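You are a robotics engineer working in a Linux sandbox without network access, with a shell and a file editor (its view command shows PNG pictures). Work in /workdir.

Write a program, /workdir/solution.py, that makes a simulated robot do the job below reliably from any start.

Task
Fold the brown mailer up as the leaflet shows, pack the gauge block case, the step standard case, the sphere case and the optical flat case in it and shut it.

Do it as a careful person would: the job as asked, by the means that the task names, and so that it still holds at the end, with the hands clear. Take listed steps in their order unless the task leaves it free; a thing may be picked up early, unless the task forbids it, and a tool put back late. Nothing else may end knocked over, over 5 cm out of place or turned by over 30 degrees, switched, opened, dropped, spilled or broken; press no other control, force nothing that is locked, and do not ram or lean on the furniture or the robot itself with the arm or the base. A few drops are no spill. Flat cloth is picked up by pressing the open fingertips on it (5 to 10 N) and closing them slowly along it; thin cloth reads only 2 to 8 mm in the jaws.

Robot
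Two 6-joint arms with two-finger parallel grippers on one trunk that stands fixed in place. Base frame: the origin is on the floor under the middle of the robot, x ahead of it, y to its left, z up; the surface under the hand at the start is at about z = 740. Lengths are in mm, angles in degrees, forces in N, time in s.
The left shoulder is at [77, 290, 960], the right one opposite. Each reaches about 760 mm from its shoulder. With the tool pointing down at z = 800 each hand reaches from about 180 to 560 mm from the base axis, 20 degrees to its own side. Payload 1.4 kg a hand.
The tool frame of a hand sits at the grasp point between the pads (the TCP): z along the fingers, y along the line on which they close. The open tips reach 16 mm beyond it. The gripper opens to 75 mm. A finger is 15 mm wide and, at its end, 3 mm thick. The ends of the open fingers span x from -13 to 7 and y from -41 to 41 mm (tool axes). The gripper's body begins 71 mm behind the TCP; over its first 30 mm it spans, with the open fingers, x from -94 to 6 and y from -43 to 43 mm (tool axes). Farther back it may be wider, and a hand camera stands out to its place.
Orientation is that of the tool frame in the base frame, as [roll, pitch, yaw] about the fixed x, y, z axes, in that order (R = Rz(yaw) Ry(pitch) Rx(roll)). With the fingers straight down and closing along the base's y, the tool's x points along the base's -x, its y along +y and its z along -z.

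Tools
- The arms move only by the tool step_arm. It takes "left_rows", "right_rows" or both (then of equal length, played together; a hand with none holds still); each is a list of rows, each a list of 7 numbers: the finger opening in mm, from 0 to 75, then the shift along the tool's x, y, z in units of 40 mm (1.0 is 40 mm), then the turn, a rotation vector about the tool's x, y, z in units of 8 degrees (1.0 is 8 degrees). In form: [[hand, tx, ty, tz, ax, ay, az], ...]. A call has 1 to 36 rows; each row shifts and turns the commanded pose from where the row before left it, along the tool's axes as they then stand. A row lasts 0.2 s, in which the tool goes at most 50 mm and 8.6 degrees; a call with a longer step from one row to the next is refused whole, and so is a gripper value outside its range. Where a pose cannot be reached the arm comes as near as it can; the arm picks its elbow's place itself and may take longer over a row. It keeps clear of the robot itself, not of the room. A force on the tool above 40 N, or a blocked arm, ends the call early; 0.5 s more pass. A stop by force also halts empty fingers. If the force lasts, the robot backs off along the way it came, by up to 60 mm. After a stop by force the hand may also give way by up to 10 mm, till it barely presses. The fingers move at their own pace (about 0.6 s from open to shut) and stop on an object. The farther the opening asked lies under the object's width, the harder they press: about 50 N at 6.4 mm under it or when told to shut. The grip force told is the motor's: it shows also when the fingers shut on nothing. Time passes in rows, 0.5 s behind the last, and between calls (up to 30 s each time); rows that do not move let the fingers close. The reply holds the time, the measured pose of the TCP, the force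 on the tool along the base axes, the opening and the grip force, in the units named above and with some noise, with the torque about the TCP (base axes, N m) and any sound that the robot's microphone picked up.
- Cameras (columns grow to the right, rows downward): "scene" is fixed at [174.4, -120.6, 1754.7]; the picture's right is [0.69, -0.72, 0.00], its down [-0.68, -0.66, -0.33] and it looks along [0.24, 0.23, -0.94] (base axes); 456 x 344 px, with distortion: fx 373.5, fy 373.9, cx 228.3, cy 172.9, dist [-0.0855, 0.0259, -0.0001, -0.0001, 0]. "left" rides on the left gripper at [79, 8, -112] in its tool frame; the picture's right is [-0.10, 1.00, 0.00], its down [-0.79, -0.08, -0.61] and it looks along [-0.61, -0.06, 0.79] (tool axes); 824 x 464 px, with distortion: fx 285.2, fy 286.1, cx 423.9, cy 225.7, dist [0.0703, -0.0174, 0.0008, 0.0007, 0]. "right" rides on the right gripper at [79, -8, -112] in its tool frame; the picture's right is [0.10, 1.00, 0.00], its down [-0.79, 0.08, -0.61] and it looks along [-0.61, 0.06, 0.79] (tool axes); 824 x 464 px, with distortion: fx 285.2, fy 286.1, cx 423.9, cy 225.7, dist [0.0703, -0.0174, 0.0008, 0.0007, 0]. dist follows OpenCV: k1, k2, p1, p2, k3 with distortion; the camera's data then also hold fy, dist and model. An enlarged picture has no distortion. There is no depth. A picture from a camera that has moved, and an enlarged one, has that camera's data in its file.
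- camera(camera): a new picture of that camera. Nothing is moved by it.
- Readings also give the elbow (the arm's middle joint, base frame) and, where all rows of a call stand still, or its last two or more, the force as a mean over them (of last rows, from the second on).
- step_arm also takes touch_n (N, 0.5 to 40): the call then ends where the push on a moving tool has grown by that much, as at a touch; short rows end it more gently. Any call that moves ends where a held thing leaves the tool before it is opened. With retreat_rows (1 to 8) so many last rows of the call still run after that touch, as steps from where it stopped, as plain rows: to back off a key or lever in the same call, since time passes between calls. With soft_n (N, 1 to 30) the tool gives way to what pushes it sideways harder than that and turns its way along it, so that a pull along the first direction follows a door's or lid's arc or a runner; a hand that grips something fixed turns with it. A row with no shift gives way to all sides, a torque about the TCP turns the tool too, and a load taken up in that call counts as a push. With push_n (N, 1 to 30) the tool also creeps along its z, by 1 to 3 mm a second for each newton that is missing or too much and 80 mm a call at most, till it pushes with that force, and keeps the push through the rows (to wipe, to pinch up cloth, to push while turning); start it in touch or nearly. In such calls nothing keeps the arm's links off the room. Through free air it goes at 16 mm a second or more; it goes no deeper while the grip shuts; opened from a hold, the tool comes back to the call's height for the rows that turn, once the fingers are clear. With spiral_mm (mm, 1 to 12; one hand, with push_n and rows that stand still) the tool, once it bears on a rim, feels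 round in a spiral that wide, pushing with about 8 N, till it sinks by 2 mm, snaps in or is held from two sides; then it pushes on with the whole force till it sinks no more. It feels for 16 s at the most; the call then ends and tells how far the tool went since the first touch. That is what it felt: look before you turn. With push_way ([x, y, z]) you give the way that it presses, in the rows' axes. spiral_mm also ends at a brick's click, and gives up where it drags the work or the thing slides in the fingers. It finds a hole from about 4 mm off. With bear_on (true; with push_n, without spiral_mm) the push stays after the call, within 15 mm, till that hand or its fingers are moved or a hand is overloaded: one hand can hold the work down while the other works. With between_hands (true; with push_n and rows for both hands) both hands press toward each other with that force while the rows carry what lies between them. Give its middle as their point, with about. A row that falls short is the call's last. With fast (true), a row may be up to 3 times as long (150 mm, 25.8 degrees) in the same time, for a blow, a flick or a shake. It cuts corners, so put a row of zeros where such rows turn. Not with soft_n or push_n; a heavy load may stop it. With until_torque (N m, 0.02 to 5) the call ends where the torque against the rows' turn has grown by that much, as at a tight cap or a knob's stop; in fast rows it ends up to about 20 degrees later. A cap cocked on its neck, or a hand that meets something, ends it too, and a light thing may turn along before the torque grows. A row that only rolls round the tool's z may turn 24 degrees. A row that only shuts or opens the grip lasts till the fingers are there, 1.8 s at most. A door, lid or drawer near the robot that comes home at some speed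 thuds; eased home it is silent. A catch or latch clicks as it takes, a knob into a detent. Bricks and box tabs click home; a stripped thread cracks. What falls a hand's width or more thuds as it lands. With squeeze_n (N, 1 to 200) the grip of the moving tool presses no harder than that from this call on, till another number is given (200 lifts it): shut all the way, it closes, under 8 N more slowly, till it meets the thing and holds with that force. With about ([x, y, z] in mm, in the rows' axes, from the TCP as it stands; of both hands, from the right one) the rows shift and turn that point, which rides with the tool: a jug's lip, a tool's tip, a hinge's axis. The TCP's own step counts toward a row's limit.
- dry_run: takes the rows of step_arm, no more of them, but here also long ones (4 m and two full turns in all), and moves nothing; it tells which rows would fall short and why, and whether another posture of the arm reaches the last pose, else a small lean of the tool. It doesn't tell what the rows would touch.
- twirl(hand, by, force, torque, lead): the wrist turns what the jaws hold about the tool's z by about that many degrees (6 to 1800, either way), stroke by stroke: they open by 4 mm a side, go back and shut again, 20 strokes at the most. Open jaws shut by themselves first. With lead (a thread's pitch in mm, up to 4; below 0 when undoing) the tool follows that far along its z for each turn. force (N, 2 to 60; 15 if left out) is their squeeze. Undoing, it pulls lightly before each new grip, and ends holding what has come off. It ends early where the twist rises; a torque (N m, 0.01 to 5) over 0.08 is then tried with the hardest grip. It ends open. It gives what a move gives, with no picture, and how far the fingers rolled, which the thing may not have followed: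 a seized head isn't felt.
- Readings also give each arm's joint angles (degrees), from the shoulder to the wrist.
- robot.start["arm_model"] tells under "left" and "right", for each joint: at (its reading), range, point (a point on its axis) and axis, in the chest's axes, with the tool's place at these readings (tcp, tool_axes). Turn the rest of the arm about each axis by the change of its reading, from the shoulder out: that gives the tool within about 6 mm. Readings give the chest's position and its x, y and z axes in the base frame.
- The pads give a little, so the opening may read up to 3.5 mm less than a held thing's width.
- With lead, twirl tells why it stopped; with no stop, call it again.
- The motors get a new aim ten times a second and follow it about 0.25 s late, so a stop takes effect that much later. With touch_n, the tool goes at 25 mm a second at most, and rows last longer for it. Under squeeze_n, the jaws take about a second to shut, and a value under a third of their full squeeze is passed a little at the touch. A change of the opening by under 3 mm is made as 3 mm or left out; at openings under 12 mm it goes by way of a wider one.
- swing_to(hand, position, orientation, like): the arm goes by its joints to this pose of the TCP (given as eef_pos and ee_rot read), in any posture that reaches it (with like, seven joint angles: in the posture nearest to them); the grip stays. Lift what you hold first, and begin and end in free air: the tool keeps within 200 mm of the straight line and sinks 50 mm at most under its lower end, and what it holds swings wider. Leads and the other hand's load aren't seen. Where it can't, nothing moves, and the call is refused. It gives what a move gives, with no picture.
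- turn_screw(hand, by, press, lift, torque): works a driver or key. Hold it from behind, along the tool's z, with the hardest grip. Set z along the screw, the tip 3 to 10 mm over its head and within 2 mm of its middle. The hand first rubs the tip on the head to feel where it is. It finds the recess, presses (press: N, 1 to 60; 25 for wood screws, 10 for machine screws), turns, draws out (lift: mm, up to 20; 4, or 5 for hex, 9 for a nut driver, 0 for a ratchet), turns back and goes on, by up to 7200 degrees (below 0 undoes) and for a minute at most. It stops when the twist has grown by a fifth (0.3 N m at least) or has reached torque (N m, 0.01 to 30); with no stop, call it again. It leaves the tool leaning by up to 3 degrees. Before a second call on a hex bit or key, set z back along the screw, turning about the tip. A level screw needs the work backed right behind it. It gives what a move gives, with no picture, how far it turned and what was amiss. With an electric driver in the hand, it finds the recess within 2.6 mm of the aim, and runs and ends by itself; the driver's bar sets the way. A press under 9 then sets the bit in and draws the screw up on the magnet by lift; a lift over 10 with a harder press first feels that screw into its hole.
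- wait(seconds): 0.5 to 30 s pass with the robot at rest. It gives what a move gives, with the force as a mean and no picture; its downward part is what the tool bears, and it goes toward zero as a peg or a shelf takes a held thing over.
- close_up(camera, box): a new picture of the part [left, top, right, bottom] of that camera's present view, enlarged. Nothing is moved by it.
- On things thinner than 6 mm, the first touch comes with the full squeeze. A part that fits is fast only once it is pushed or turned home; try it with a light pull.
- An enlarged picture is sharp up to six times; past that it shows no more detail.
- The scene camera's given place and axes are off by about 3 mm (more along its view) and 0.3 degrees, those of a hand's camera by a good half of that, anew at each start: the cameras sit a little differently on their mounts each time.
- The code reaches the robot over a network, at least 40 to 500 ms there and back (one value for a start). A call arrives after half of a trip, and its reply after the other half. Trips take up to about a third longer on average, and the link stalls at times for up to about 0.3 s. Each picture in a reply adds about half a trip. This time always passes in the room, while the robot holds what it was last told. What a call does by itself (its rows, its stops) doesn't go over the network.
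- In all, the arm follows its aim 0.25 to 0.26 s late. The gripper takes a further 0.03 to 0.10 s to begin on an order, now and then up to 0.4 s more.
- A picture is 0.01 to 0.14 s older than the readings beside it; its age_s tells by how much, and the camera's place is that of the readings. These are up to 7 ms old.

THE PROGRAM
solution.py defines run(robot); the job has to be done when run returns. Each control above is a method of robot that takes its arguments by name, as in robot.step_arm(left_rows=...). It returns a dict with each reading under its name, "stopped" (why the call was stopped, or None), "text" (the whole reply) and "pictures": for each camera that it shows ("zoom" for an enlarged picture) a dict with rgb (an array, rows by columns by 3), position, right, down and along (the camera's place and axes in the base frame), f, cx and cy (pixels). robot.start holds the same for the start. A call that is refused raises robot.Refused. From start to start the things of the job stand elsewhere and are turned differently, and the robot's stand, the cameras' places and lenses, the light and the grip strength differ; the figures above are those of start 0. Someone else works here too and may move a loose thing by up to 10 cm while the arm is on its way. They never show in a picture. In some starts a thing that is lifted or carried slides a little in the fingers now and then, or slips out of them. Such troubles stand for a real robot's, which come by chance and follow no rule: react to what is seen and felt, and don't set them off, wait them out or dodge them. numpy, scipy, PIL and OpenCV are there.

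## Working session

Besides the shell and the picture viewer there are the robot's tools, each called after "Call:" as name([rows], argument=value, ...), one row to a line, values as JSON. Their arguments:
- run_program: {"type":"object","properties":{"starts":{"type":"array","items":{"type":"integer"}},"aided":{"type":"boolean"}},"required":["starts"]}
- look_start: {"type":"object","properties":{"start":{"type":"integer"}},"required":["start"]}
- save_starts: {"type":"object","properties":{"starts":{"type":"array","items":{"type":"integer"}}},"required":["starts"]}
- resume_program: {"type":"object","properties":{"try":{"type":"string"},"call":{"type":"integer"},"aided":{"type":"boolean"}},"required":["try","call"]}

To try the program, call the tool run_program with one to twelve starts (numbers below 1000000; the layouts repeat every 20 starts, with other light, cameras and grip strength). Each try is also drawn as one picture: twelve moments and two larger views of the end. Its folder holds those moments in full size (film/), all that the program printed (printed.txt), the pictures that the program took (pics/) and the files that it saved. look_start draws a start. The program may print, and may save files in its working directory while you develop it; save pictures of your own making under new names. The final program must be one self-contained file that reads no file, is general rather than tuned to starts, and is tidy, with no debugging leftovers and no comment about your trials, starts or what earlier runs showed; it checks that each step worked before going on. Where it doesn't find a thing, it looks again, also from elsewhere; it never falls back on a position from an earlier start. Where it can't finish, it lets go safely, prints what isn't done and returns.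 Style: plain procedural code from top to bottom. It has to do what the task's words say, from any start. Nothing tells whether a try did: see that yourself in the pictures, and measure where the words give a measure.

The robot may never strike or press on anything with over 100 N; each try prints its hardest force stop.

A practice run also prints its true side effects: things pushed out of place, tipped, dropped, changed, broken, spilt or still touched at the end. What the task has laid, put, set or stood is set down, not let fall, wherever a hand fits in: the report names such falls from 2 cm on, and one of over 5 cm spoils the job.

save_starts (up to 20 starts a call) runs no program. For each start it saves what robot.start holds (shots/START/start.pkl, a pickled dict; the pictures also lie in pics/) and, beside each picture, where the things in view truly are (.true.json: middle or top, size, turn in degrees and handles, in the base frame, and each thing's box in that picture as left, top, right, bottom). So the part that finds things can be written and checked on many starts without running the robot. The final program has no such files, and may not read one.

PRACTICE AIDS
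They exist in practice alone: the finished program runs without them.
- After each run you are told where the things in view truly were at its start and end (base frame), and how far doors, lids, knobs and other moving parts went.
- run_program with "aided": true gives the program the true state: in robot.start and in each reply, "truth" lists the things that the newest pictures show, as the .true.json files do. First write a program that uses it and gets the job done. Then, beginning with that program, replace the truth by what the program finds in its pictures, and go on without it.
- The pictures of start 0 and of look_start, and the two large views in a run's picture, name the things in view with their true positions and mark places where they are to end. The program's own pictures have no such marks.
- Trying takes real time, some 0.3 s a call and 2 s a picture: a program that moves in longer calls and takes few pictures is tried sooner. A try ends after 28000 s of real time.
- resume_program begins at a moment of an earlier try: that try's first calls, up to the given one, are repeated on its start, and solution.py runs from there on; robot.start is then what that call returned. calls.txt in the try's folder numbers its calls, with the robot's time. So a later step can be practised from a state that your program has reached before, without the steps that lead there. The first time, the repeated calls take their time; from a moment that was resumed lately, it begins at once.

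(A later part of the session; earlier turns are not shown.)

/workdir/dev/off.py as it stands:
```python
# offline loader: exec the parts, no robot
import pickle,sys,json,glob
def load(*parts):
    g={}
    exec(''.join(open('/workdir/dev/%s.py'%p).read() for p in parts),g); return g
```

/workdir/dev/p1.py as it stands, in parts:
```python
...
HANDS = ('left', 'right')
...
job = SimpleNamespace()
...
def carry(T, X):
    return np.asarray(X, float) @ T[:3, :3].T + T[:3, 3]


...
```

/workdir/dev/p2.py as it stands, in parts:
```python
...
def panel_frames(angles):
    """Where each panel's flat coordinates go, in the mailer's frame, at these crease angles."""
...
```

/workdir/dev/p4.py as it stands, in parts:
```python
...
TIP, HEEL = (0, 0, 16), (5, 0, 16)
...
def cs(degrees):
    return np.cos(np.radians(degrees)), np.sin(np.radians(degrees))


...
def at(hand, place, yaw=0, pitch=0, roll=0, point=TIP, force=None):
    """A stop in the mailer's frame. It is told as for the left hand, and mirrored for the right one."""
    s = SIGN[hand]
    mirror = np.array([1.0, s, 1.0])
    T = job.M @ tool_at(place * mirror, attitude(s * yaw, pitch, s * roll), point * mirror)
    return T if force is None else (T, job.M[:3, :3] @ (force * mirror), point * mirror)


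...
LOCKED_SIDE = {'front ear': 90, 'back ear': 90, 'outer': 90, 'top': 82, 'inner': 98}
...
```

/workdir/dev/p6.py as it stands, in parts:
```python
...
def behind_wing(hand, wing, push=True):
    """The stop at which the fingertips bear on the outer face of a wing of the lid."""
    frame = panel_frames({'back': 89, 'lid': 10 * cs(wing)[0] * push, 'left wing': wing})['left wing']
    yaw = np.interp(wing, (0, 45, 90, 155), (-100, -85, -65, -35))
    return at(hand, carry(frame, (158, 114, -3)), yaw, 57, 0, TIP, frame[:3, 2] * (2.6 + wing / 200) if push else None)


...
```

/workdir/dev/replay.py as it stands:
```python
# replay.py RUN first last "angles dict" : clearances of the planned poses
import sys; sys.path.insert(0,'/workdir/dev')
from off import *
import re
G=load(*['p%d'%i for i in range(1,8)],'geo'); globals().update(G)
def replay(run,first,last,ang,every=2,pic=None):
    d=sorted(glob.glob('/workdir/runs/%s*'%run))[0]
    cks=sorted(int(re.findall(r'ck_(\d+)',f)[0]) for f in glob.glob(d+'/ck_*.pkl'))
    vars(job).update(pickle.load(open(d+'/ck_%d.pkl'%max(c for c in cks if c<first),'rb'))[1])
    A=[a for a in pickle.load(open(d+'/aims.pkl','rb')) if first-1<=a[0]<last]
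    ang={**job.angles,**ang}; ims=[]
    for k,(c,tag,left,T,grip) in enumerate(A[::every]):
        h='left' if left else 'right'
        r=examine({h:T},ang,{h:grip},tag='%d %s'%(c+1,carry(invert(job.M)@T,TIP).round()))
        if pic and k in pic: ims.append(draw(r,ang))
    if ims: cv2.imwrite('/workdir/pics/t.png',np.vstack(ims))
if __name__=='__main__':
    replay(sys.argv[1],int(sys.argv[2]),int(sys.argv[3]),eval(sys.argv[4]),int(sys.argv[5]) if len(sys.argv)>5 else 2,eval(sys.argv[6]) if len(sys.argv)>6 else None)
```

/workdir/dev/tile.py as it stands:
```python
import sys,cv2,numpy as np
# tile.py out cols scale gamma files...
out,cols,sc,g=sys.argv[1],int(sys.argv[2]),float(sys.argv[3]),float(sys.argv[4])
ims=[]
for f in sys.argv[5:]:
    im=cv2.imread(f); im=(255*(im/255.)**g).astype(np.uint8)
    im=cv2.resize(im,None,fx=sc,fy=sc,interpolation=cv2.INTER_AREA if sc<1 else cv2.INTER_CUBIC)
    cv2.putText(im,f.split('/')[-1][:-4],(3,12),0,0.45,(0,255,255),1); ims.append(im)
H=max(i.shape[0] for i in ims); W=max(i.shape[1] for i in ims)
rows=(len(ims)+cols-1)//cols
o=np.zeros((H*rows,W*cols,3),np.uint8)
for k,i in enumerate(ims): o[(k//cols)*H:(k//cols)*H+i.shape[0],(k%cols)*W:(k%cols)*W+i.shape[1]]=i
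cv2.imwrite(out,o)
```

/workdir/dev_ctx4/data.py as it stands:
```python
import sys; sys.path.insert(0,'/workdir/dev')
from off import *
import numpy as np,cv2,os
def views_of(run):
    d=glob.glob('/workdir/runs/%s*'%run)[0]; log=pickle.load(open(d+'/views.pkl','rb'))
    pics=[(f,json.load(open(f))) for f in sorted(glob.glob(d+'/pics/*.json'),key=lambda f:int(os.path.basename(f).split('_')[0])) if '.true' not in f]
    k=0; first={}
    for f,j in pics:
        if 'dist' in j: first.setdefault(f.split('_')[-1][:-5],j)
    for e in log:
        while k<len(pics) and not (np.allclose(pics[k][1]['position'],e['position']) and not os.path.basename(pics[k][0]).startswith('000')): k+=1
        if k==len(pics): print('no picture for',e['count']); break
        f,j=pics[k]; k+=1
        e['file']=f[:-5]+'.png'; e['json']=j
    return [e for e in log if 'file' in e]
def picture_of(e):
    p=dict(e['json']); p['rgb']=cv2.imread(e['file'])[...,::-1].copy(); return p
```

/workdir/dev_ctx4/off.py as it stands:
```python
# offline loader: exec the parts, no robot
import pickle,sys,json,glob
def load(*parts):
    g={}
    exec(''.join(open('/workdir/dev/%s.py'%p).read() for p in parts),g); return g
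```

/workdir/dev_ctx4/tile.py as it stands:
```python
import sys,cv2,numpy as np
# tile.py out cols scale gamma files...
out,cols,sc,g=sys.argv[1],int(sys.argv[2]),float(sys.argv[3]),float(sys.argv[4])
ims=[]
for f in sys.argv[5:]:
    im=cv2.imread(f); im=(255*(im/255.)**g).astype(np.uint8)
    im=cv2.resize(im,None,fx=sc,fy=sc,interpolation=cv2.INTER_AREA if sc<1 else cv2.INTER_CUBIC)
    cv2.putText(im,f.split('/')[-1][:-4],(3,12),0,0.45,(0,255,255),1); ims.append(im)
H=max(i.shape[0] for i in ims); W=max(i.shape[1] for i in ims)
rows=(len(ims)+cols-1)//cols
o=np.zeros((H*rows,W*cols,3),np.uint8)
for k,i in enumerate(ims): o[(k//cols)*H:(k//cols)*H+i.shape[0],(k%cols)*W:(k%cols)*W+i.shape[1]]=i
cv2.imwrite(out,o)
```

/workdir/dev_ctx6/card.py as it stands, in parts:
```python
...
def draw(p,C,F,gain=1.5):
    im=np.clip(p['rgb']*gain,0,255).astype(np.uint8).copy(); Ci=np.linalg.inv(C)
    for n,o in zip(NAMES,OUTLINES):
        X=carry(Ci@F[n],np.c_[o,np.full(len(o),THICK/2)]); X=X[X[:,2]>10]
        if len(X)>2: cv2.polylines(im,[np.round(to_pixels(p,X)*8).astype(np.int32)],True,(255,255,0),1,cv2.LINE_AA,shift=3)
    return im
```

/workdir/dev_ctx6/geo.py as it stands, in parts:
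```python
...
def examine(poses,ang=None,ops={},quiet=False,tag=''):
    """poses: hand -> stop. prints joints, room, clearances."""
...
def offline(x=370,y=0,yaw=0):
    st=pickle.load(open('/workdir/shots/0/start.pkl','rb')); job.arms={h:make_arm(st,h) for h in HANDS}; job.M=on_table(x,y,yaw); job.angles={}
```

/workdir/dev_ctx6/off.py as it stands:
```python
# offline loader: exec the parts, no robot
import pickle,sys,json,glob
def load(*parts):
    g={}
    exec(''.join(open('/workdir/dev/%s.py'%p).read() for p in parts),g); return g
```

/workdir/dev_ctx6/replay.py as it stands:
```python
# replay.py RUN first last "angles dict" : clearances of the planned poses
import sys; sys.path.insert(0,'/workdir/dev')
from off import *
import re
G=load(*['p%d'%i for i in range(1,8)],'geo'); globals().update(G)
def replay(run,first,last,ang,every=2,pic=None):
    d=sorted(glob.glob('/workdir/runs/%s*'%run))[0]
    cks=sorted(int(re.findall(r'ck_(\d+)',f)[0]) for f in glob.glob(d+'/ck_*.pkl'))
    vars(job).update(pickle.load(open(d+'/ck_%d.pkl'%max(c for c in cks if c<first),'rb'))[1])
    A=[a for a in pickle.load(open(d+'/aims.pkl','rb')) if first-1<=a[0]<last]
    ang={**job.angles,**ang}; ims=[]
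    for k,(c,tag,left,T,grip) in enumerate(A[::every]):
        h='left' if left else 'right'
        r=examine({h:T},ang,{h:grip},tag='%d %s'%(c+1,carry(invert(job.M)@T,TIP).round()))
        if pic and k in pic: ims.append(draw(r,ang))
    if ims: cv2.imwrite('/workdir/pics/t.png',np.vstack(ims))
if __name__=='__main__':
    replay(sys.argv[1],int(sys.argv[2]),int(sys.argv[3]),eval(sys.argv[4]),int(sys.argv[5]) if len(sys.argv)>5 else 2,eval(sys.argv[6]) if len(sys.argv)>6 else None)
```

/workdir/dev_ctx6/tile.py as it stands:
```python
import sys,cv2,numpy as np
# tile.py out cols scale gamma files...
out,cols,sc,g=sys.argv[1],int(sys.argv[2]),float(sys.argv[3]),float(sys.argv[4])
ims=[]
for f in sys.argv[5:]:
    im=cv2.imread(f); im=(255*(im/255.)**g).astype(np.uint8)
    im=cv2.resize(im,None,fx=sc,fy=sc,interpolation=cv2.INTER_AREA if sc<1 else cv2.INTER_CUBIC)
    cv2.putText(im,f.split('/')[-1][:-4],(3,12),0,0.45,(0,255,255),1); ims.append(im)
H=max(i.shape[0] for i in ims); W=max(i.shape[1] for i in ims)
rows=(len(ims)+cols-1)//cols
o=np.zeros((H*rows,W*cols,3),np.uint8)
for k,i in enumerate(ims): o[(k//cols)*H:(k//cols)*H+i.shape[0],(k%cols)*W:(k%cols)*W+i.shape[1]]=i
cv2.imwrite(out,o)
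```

```bash
cd /workdir; cat > /tmp/a.py <<'E'
import sys; sys.path.insert(0,'/workdir/dev')
from replay import *
offline(408,0,0)
base={'front':88,'back':89}
for h in HANDS: base.update({h+' '+n:a for n,a in LOCKED_SIDE.items()})
holdT=at('left',(-27,85,42),0,35,0,HEEL,(0,0,-12))
print('wings after tuck')
for tuck in (45,80,90):
  for wing in (40,76,94,112,128,148):
    job.arms['right'].grip=0
    examine({'right':behind_wing('right',wing),'left':holdT},{**base,'lid':10*cs(wing)[0],'tuck':tuck,'right wing':wing},{'right':0,'left':9},tag='  t%d w%d'%(tuck,wing))
for wing,pitch,v in ((0,45,40),(0,30,30),(91,15,0),(91,25,0)):
    print('wing',wing,'pitch',pitch)
    for lid,tuck,roll,op in ((0,0,0,3),(-4,45,41,3),(-8,85,77,3),(-8,100,75,30),(-8,120,70,50),(-8,140,65,60),(-8,150,65,60)):
        ang={**base,'lid':lid,'tuck':tuck,'left wing':wing,'right wing':wing}
        fr=panel_frames({'back':89,'lid':lid,'tuck':tuck})['tuck']
        T=at('right',carry(fr,(250,v,0)),-90,pitch,roll,(5,op/2,16))
        examine({'right':T,'left':holdT},ang,{'right':op,'left':9},tag='  %d %d'%(lid,tuck))
E
python3 /tmp/a.py | sed 's/| l q.*hands/| hands/' | cut -c1-200
```

```text
wings after tuck
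  t45 w40 r q[10, 29, 109, 24, 35, -67] room 31 off 14/5 tab 87 x 377 {'right wing': 2} | hands 136 cmd 140
  t45 w76 r q[15, 19, 126, -6, 45, -39] room 41 off 14/4 tab 88 x 347 {'right wing': 3} | hands 104 cmd 107
  t45 w94 r q[19, 17, 131, -16, 53, -28] room 44 off 18/3 tab 90 x 324 {'right wing': 3} | hands 85 cmd 91
  t45 w112 r q[23, 16, 133, -22, 63, -18] room 42 off 23/4 tab 92 x 307 {'right wing': 4} | hands 68 cmd 79
  t45 w128 r q[26, 16, 133, -25, 72, -11] room 42 off 26/4 tab 93 x 296 {'tuck': 12, 'right wing': 5} | hands 55 cmd 71
  t45 w148 r q[31, 18, 132, -27, 83, -4] room 43 off 27/4 tab 92 x 289 {'tuck': 5, 'right wing': 6} | hands 46 cmd 65
  t80 w40 r q[10, 29, 109, 24, 35, -67] room 31 off 14/5 tab 87 x 377 {'right wing': 2} | hands 136 cmd 140
  t80 w76 r q[15, 19, 126, -6, 45, -39] room 41 off 14/4 tab 88 x 347 {'right wing': 3} | hands 104 cmd 107
  t80 w94 r q[19, 17, 131, -16, 53, -28] room 44 off 18/3 tab 90 x 324 {'right wing': 3} | hands 85 cmd 91
  t80 w112 r q[23, 16, 133, -22, 63, -18] room 42 off 23/4 tab 92 x 307 {'tuck': 12, 'right wing': 4} | hands 68 cmd 79
  t80 w128 r q[26, 16, 133, -25, 72, -11] room 42 off 26/4 tab 93 x 296 {'tuck': 4, 'right wing': 5} | hands 55 cmd 71
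  t80 w148 r q[31, 18, 132, -27, 83, -4] room 43 off 27/4 tab 92 x 289 {'tuck': -1, 'right wing': 6} | hands 46 cmd 65
  t90 w40 r q[10, 29, 109, 24, 35, -67] room 31 off 14/5 tab 87 x 377 {'right wing': 2} | hands 136 cmd 140
  t90 w76 r q[15, 19, 126, -6, 45, -39] room 41 off 14/4 tab 88 x 347 {'right wing': 3} | hands 104 cmd 107
  t90 w94 r q[19, 17, 131, -16, 53, -28] room 44 off 18/3 tab 90 x 324 {'right wing': 3} | hands 85 cmd 91
  t90 w112 r q[23, 16, 133, -22, 63, -18] room 42 off 23/4 tab 92 x 307 {'tuck': 10, 'right wing': 4} | hands 68 cmd 79
  t90 w128 r q[26, 16, 133, -25, 72, -11] room 42 off 26/4 tab 93 x 296 {'tuck': 2, 'right wing': 5} | hands 55 cmd 71
  t90 w148 r q[31, 18, 132, -27, 83, -4] room 43 off 27/4 tab 92 x 289 {'tuck': 0, 'right wing': 6} | hands 46 cmd 65
wing 0 pitch 45
  0 0 r q[22, 34, 71, 55, 48, -60] room 33 off 7/1 tab 206 x 417 {'tuck': 0} | hands 88 cmd 113
  -4 45 r q[30, 7, 126, -8, 67, -66] room 49 off 8/1 tab 190 x 310 {'tuck': 0} | hands 34 cmd 55
  -8 85 r q[35, 24, 150, -75, 80, -82] room 13 off 8/1 tab 136 x 252 {'tuck': 0} | hands 48 cmd 42
  -8 100 r q[36, 28, 151, -78, 80, -80] room 10 off 8/1 tab 117 x 248 {'tuck': 5} | hands 51 cmd 42
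  -8 120 r q[36, 29, 150, -75, 79, -77] room 13 off 8/1 tab 97 x 249 {} | hands 51 cmd 41
  -8 140 r q[35, 28, 149, -69, 78, -75] room 19 off 8/1 tab 84 x 256 {} | hands 49 cmd 42
  -8 150 r q[35, 30, 148, -70, 77, -75] room 18 off 8/1 tab 80 x 260 {} | hands 51 cmd 43
wing 0 pitch 30
  0 0 r q[28, 43, 51, 71, 63, -58] room 17 off 8/1 tab 209 x 417 {'tuck': 0} | hands 61 cmd 97
  -4 45 r q[38, 10, 117, 4, 87, -61] room 57 off 8/1 tab 193 x 298 {'tuck': 0} | hands 1 cmd 18
  -8 85 r q[46, 24, 144, -67, 105, -79] room 21 off 8/1 tab 139 x 235 {'tuck': 0} | hands 10 cmd 7
  -8 100 r q[46, 27, 145, -69, 105, -78] room 19 off 8/1 tab 120 x 231 {'tuck': 7} | hands 18 cmd 4
  -8 120 r q[46, 28, 144, -64, 104, -74] room 24 off 8/1 tab 101 x 233 {} | hands 19 cmd 4
  -8 140 r q[45, 27, 143, -58, 101, -71] room 30 off 8/1 tab 89 x 240 {} | hands 19 cmd 5
  -8 150 r q[45, 28, 142, -58, 101, -71] room 30 off 8/1 tab 85 x 244 {} | hands 19 cmd 5
wing 91 pitch 15
  0 0 r q[36, 57, 24, 88, 77, -54] room -16 off 11/3 tab 210 x 408 {'tuck': 0} | hands 31 cmd 62
  -4 45 r q[48, 21, 99, 19, 106, -54] room 64 off 8/1 tab 194 x 293 {'tuck': 0} | hands 1 cmd 2
  -8 85 r q[55, 30, 129, -53, 129, -75] room 35 off 8/1 tab 141 x 232 {'tuck': 0} | hands 1 cmd 1
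  -8 100 r q[56, 32, 130, -53, 128, -73] room 35 off 8/1 tab 122 x 228 {'tuck': 8} | hands 1 cmd 1
  -8 120 r q[56, 32, 129, -46, 127, -68] room 42 off 8/1 tab 103 x 229 {} | hands 1 cmd 2
  -8 140 r q[55, 32, 127, -39, 124, -64] room 48 off 8/1 tab 90 x 236 {} | hands 1 cmd 1
  -8 150 r q[54, 33, 126, -40, 123, -65] room 48 off 8/1 tab 86 x 240 {} | hands 1 cmd 1
wing 91 pitch 25
  0 0 r q[33, 55, 28, 83, 68, -54] room 5 off 8/1 tab 209 x 417 {'tuck': 0} | hands 40 cmd 80
  -4 45 r q[44, 16, 108, 9, 96, -57] room 61 off 8/1 tab 194 x 295 {'tuck': 0} | hands 1 cmd 2
  -8 85 r q[52, 27, 136, -60, 115, -78] room 28 off 8/1 tab 140 x 233 {'tuck': 0} | hands 1 cmd 1
  -8 100 r q[52, 30, 137, -62, 115, -76] room 26 off 8/1 tab 121 x 229 {'tuck': 8} | hands 0 cmd 1
  -8 120 r q[52, 30, 136, -56, 114, -72] room 32 off 8/1 tab 102 x 230 {} | hands 1 cmd 1
  -8 140 r q[51, 30, 134, -50, 111, -68] room 38 off 8/1 tab 90 x 237 {} | hands 0 cmd 1
  -8 150 r q[51, 31, 133, -50, 111, -68] room 38 off 8/1 tab 85 x 241 {} | hands 1 cmd 2
```

```bash
cd /workdir; cat > /tmp/a.py <<'E'
import sys; sys.path.insert(0,'/workdir/dev')
from replay import *
offline(408,0,0)
base={'front':88,'back':89}
for h in HANDS: base.update({h+' '+n:a for n,a in LOCKED_SIDE.items()})
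holdT=at('left',(-27,85,42),0,35,0,HEEL,(0,0,-12))
ims=[]
for wing,pitch,v in ((88,45,40),(88,45,30),(88,50,30)):
    print('wing',wing,'pitch',pitch,v)
    for lid,tuck,roll,op in ((0,0,0,3),(-4,45,41,3),(-8,85,77,3),(-8,100,75,25),(-6,120,70,45),(-4,140,65,50),(-4,150,60,50)):
        ang={**base,'lid':lid,'tuck':tuck,'left wing':wing,'right wing':wing}
        fr=panel_frames({'back':89,'lid':lid,'tuck':tuck})['tuck']
        T=at('right',carry(fr,(250,v,0)),-90,pitch,roll,(5,op/2,16))
        r=examine({'right':T,'left':holdT},ang,{'right':op,'left':9},tag='  %d %d'%(lid,tuck))
        if pitch==45 and v==30 and tuck in (85,140): ims.append(draw(r,ang))
cv2.imwrite('/workdir/pics/t.png',np.vstack(ims))
E
python3 /tmp/a.py | sed 's/| l q.*hands/| hands/' | cut -c1-200
```

```text
wing 88 pitch 45 40
  0 0 r q[22, 34, 71, 55, 48, -60] room 33 off 7/1 tab 206 x 417 {'tuck': 0} | hands 88 cmd 113
  -4 45 r q[30, 7, 126, -8, 67, -66] room 49 off 8/1 tab 190 x 310 {'tuck': 0} | hands 34 cmd 55
  -8 85 r q[35, 24, 150, -75, 80, -82] room 13 off 8/1 tab 136 x 252 {'tuck': 0} | hands 48 cmd 42
  -8 100 r q[36, 27, 151, -77, 80, -80] room 11 off 8/1 tab 119 x 248 {'tuck': 5} | hands 51 cmd 42
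  -6 120 r q[36, 28, 151, -75, 79, -77] room 13 off 8/1 tab 101 x 247 {} | hands 52 cmd 41
  -4 140 r q[35, 27, 149, -69, 78, -75] room 19 off 8/1 tab 92 x 253 {'right wing': 11} | hands 51 cmd 41
  -4 150 r q[34, 24, 147, -60, 76, -72] room 28 off 8/1 tab 95 x 262 {'right wing': 8} | hands 46 cmd 42
wing 88 pitch 45 30
  0 0 r q[23, 34, 70, 54, 49, -59] room 34 off 8/1 tab 206 x 417 {'tuck': 0} | hands 83 cmd 107
  -4 45 r q[31, 8, 124, -8, 68, -65] room 51 off 8/1 tab 190 x 310 {'tuck': 0} | hands 24 cmd 47
  -8 85 r q[37, 24, 149, -74, 81, -81] room 14 off 8/1 tab 136 x 252 {'tuck': 0} | hands 39 cmd 33
  -8 100 r q[37, 27, 149, -76, 81, -80] room 12 off 8/1 tab 119 x 248 {'tuck': 5} | hands 43 cmd 32
  -6 120 r q[38, 28, 149, -74, 81, -77] room 14 off 8/1 tab 101 x 247 {} | hands 44 cmd 31
  -4 140 r q[37, 27, 148, -68, 79, -74] room 20 off 8/1 tab 92 x 253 {} | hands 43 cmd 31
  -4 150 r q[36, 24, 146, -59, 77, -72] room 29 off 8/1 tab 95 x 262 {} | hands 38 cmd 32
wing 88 pitch 50 30
  0 0 r q[21, 32, 76, 48, 44, -58] room 40 off 8/1 tab 204 x 417 {'tuck': 0} | hands 85 cmd 108
  -4 45 r q[29, 8, 126, -12, 61, -65] room 49 off 8/1 tab 180 x 317 {'tuck': 0} | hands 34 cmd 56
  -8 85 r q[34, 25, 149, -76, 73, -82] room 12 off 8/1 tab 135 x 260 {'tuck': 0} | hands 49 cmd 43
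  -8 100 r q[34, 28, 149, -78, 73, -80] room 10 off 8/1 tab 118 x 257 {'tuck': 5} | hands 52 cmd 42
  -6 120 r q[34, 30, 150, -76, 73, -78] room 12 off 8/1 tab 99 x 255 {} | hands 52 cmd 42
  -4 140 r q[34, 29, 148, -71, 72, -75] room 17 off 8/1 tab 90 x 261 {} | hands 51 cmd 41
  -4 150 r q[33, 26, 146, -63, 70, -72] room 25 off 8/1 tab 93 x 270 {'right wing': 10} | hands 46 cmd 42
```

```bash
cd /workdir; ls runs/062_start0; cut -c1-220 runs/062_start0/printed.txt | tail -40; ls runs/061_start0; cut -c1-220 runs/061_start0/printed.txt | tail -12
```

```text
calls.txt
ck_357.pkl
ck_358.pkl
ck_359.pkl
ck_360.pkl
ck_363.pkl
ck_365.pkl
ck_366.pkl
ck_367.pkl
ck_368.pkl
ck_371.pkl
ck_372.pkl
ck_373.pkl
ck_374.pkl
ck_375.pkl
ck_376.pkl
ck_377.pkl
ck_380.pkl
film
film.png
pics
printed.txt
solution.py
holder r [-20.9 -87.   60.5] err [-0.9 -3.  -1. ] a1.1 F [  0.1   0.8 -17. ] op 0.0 
  #357 held [397.0, -3.0, 742.0] -89.0  Lwin=99 lid=-1 Rwin=100 tuck=45
 l [ 40.7 -19.8 200.3] err [-0.8  0.2 -3.4] a0.4 F [ 0.4 -0.3 -0.4] op 0.0 
  #358  [397.0, -3.0, 742.0] -89.0  Lwin=99 lid=-1 Rwin=100 tuck=45
 l [ 21.8 -17.5 171.7] err [4.4 2.5 2.6] a1.4 F [ 2.  -2.3 -3. ] op 0.0 
  #359  [397.0, -3.0, 741.0] -89.0  Lwin=99 lid=4 Rwin=100 tuck=78
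 l [ 35.2 -19.  159.1] err [ 9.1  1.  11.9] a2.8 F [ 2.1 -1.4 -6.1] op 0.0 
  #360  [397.0, -3.0, 741.0] -89.0  Lwin=99 lid=-2 Rwin=100 tuck=110
settled l [ 28.3 -26.8 157.6] err [ 2.2 -6.8 10.3] a2.5 F [ 1.4 -0.4 -3.4] op 0.0 
  #363  [397.0, -3.0, 741.0] -89.0  Lwin=99 lid=-0 Rwin=100 tuck=107
 l [ 22.7 -17.9 179.9] err [ -7.2   2.1 -13.4] a2.8 F [-1.2  1.4  0. ] op 0.0 
  #365  [397.0, -3.0, 741.0] -89.0  Lwin=99 lid=2 Rwin=100 tuck=66
 l [ 25.7 -17.2 175.9] err [ -7.8   2.8 -11.5] a3.1 F [-0.1  0.6 -0.6] op 55.0 
  #366  [397.0, -3.0, 741.0] -89.0  Lwin=99 lid=3 Rwin=100 tuck=66
 l [  9.8 -19.4 148.7] err [-6.2  0.6 -5.7] a2.1 F [ 2.5 -0.5 -4.2] op 55.2 
  #367  [397.0, -3.0, 741.0] -89.0  Lwin=99 lid=10 Rwin=100 tuck=113
 l [-35.5 -17.   89.3] err [ 0.5  3.  -8. ] a1.9 F [ 1.1  1.2 -2.4] op 48.4 
  #368  [397.0, -3.0, 741.0] -89.0  Lwin=99 lid=45 Rwin=100 tuck=116
settled l [-39.3 -19.3  96.4] err [-3.2  0.7 -0.9] a0.7 F [-0.2 -0.5 -1.8] op 48.0 
  #371  [397.0, -3.0, 741.0] -89.0  Lwin=99 lid=42 Rwin=100 tuck=111
 l [-40.7 -18.4  66.4] err [6.3 1.6 2.2] a1.4 F [ 1.3 -0.1 -2.8] op 41.6 
  #372  [397.0, -3.0, 741.0] -89.0  Lwin=99 lid=61 Rwin=100 tuck=116
 l [-60.5 -19.3  79.9] err [ 0.6  0.7 -3.6] a0.7 F [ 0.4 -0.5 -2.9] op 44.0 
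  #373  [397.0, -3.0, 741.0] -89.0  Lwin=99 lid=75 Rwin=100 tuck=101
 l [-64.1 -19.8  59.7] err [ 0.9  0.2 -2.6] a0.5 F [ 1.1  0.4 -1.9] op 44.2 
  #374  [397.0, -3.0, 741.0] -89.0  Lwin=99 lid=90 Rwin=100 tuck=89
 l [-63.8 -18.7  58.9] err [ 1.1  1.3 -3.4] a0.6 F [ 0.3 -1.  -8.2] op 44.2 
  #375  [397.0, -3.0, 741.0] -89.0  Lwin=99 lid=91 Rwin=100 tuck=88
  #376  [397.0, -3.0, 741.0] -89.0  Lwin=99 lid=91 Rwin=100 tuck=88
 l [-49.  -18.7 106. ] err [-3.9  1.3 -5.2] a1.6 F [ 1.7 -0.4  0.5] op 44.0 
  #377  [397.0, -3.0, 741.0] -89.0  Lwin=99 lid=91 Rwin=100 tuck=88
  #380 end [397.0, -2.0, 741.0] -89.0  Lwin=99 lid=91 Rwin=100
calls.txt
ck_358.pkl
ck_359.pkl
ck_360.pkl
ck_363.pkl
ck_364.pkl
ck_365.pkl
ck_366.pkl
ck_367.pkl
ck_368.pkl
ck_369.pkl
ck_372.pkl
film
film.png
pics
printed.txt
solution.py
 l [-38.4 -21.   73.2] err [ 8.5 -1.   9. ] a2.5 F [-1.7  0.9 -1.4] op 42.5 
  #364  [392.0, -2.0, 741.0] -86.0  Lwin=99 lid=82 Rwin=100 tuck=48
 l [-76.9 -13.9  72. ] err [-15.7   6.1 -11.4] a3.8 F [-1.4 -0.1 -1. ] op 42.7 
  #365  [392.0, -2.0, 741.0] -86.0  Lwin=99 lid=84 Rwin=100 tuck=45
 l [-78.6 -15.8  67.1] err [-13.7   4.2   4.8] a3.5 F [  2.3  -6.8 -13.9] op 42.2 
  #366  [392.0, -2.0, 741.0] -86.0  Lwin=99 lid=87 Rwin=100 tuck=32
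 l [-78.4 -15.8  67.4] err [-13.4   4.2   5.1] a3.5 F [  2.1  -4.  -15.2] op 42.2 
  #367  [392.0, -2.0, 741.0] -86.0  Lwin=99 lid=87 Rwin=100 tuck=32
  #368  [392.0, -2.0, 741.0] -86.0  Lwin=99 lid=87 Rwin=100 tuck=32
 l [-61.7 -19.3 105.2] err [-16.6   0.7  -6. ] a3.6 F [ 0.6 -0.   0.3] op 42.7 
  #369  [392.0, -2.0, 741.0] -86.0  Lwin=99 lid=62 Rwin=100 tuck=40
  #372 end [393.0, -1.0, 741.0] -86.0  Lwin=99 lid=54 Rwin=100 tuck=41
```

```bash
cd /workdir; tail -22 runs/072_start7/log.txt | cut -c1-250; ls runs/072_start7/pics | tail -14; cat dev/off.py; cat dev/t3.py | head -40
```

```text
#784 lower_lid l(-9,-21,134) e(3,-1,1) F(-1,0,-1) o50.4 
#785 lower_lid l(-11,-21,133) e(2,-1,-0) F(-2,1,-1) o50.4 lid=41
#786 lower_lid l(-22,-21,121) e(4,-1,5) F(-1,-0,-2) o50.4 lid=50
#787 lower_lid l(-24,-21,119) e(2,-1,3) F(-2,1,-1) o50.4 lid=52
#788 lower_lid l(-26,-20,117) e(-0,-0,1) F(-2,1,0) o50.4 lid=54
#789 lower_lid l(-37,-20,97) e(-2,0,0) F(-1,-0,-1) o50.4 lid=67
#790 lower_lid l(-41,-21,72) e(6,-1,8) F(-0,-1,-3) o43.4 lid=81
#791 lower_lid l(-19,-17,79) e(-1,3,-5) F(1,-1,-2) o43.4 lid=74 Rinn=94 tuck=48
#792 lower_lid l(-21,-17,63) e(1,3,1) F(2,-2,-6) o43.4 lid=86 tuck=44
#793 lower_lid l(-22,-19,64) e(0,1,1) F(-0,-0,-9) o43.4 tuck=41
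#795 lower_lid l(-2,-22,113) e(0,-2,2) F(1,-1,0) o43.4 lid=58 Rtop=87
#796 lift l(-2,-21,173) e(-0,-1,2) F(2,-1,1) o43.4 lid=53
#797 lift r(-19,-84,101) e(1,0,-0) F(-1,-0,1) o0.0 
#798 survey l(-24,236,204) e(1,-2,-0) F(2,-1,1) o0.0 r(-38,-216,204) e(1,-0,-0) F(-0,0,1) o0.0 
#800 FIT (410.5,3.1,1.0) true(404,0,1) dis 0.168 lid=51~0[53] tuck=44~0[42] Rwin=89~4[91] Lwin=91~4[91] back=93~0 front=90~3 0.6s
#800 FIT (410.4,3.1,1.0) true(404,0,1) dis 0.168 lid=51~0[53] tuck=44~0[42] Rwin=89~4[91] Lwin=91~4[91] back=93~0 front=90~3 0.5s
#801 survey l(16,235,204) e(1,-2,-0) F(1,0,-0) o0.0 r(2,-217,203) e(1,-1,-2) F(1,1,0) o0.0 
#803 FIT (409.8,3.1,1.0) true(404,0,1) dis 0.156 lid=52~0[53] tuck=44~0[42] Rwin=89~4[91] Lwin=92~4[91] back=92~0 front=88~0 0.6s
#803 FIT (410.5,3.3,1.0) true(404,0,1) dis 0.154 lid=52~0[53] tuck=44~0[42] Rwin=66~10[91] Lwin=75~9[91] back=93~0 front=88~0 1.0s
#804 survey l(57,234,206) e(2,-2,1) F(1,-1,0) o0.0 r(43,-218,203) e(2,-1,-2) F(0,1,-0) o0.0 
#806 FIT (362.4,2.8,1.4) true(404,0,1) dis 0.253 lid=24~1[53] tuck=108~1[42] Rwin=92~4[91] Lwin=94~4[91] back=94~0 front=94~0 0.4s
#806 FIT (362.4,2.8,1.1) true(404,0,1) dis 0.296 lid=35~1[53] tuck=88~30[42] Rwin=93~22[91] Lwin=102~29[91] back=95~1 front=89~30 0.6s
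824_right.json
824_right.png
865_left.json
865_left.png
866_right.json
866_right.png
868_left.json
868_left.png
869_right.json
869_right.png
871_left.json
871_left.png
872_right.json
872_right.png
# offline loader: exec the parts, no robot
import pickle,sys,json,glob
def load(*parts):
    g={}
    exec(''.join(open('/workdir/dev/%s.py'%p).read() for p in parts),g); return g
# offline: table map + staging plans on logged views
import sys; sys.path.insert(0,'/workdir/dev')
from replay import *
import replay as RP
from data import views_of,rebuild
import time
ims=[]
for run in sys.argv[1:]:
    L=views_of(run); offline(); job.tints={}; job.packed={}; job.mistaken={}; job.cases={}
    over=[e for e in L if e['tag'] in('over','view_table')][:4]; job.M=over[0]['M']
    V=[rebuild(G,e) for e in over]; it=iter(V+V); G['look']=lambda h:next(it); G['move']=lambda *a,**k:True
    t=time.time(); view_table(); print(run,'%.1fs'%(time.time()-t),{n[:2]:T[:2,3].round().tolist() for n,T in job.cases.items()})
    im=np.full((*MAP_X.shape,3),90,np.uint8); im[job.free>0]=255; im[job.clearance==0]=(0,0,200); im[mailer_cells(job.M)>0]=(100,160,200)
    for n in job.cases: im[case_cells(n)>0]=(200,0,0)
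    area=sliding_area(); im[area>0]=im[area>0]*.85
    for n in CASES:
        if lies_in(n,area):
            t=time.time(); plans=[plan_move(n,a) for a in (area|folding_area(),area)]; _,(e,g,goal)=min(enumerate(plans),key=lambda p:p[1][0]+12*p[0])
            print(' first',n[:2],'%.0f'%e,g,goal[:2,3],'%.1fs'%(time.time()-t)); job.cases[n]=goal; im[case_cells(n)>0]=(200,200,0)
    job.M=BACK_WALL_PLACE; area=folding_area()|grown(mailer_cells(job.M),10)
    for n in CASES:
        if lies_in(n,area) or min(strain(n,job.cases[n],*g) for g in packing_grips(n))>5:
            t=time.time(); e,g,goal=plan_move(n,area); print(' second',n[:2],'%.0f'%e,g,goal[:2,3],'%.1fs'%(time.time()-t)); job.cases[n]=goal; im[case_cells(n)>0]=(0,160,0)
    ims.append(cv2.resize(im[::-1,::-1][20:-10],None,fx=2,fy=2,interpolation=0))
ims+=[ims[0]*0]*(-len(ims)%3)
cv2.imwrite('pics/t.png',np.vstack([np.hstack(ims[i:i+3]) for i in range(0,len(ims),3)]))
```

```bash
cd /workdir; cat dev/data.py; python3 dev/tile.py pics/t.png 2 0.9 1 runs/072_start7/pics/865_left.png runs/072_start7/pics/866_right.png runs/072_start7/pics/871_left.png runs/072_start7/pics/872_right.png
```

```text
import sys; sys.path.insert(0,'/workdir/dev')
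from off import *
import numpy as np,cv2,os
def views_of(run):
    d=sorted(glob.glob('/workdir/runs/%s*'%run))[0]; log=pickle.load(open(d+'/views.pkl','rb'))
    pics=[(f,json.load(open(f))) for f in sorted(glob.glob(d+'/pics/*.json'),key=lambda f:int(os.path.basename(f).split('_')[0])) if '.true' not in f]
    k=0; first={}
    for f,j in pics:
        if 'dist' in j: first.setdefault(f.split('_')[-1][:-5],j)
    for e in log:
        while k<len(pics) and not (np.allclose(pics[k][1]['position'],e['position']) and not os.path.basename(pics[k][0]).startswith('000')): k+=1
        if k==len(pics): print('no picture for',e['count']); break
        f,j=pics[k]; k+=1
        e['file']=f[:-5]+'.png'; e['json']=j
    return [e for e in log if 'file' in e]
def picture_of(e):
    p=dict(e['json']); p['rgb']=cv2.imread(e['file'])[...,::-1].copy(); return p
def rebuild(G,e,C=None,opening=0):
    """the view of a logged picture"""
    p=picture_of(e); cam=e['camera']; hidden=np.zeros(p['rgb'].shape[:2],np.uint8)
    if cam!='scene':
        mount=G['pose']([79,8*G['SIGN'][cam],-112],np.array([[-0.0995*G['SIGN'][cam],0.995,0],[-0.787,-0.0787*G['SIGN'][cam],-0.612],[-0.609,-0.0609*G['SIGN'][cam],0.791]]).T)
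        for part in G['hand_shape'](e.get('opening',opening)): G['fill_hull'](hidden,G['to_pixels'](p,G['carry'](G['invert'](mount),part)))
        hidden=cv2.dilate(hidden,np.ones((9,9),np.uint8))
    return G['make_view'](cam,p,e['C'] if C is None else C,hidden>0)
```

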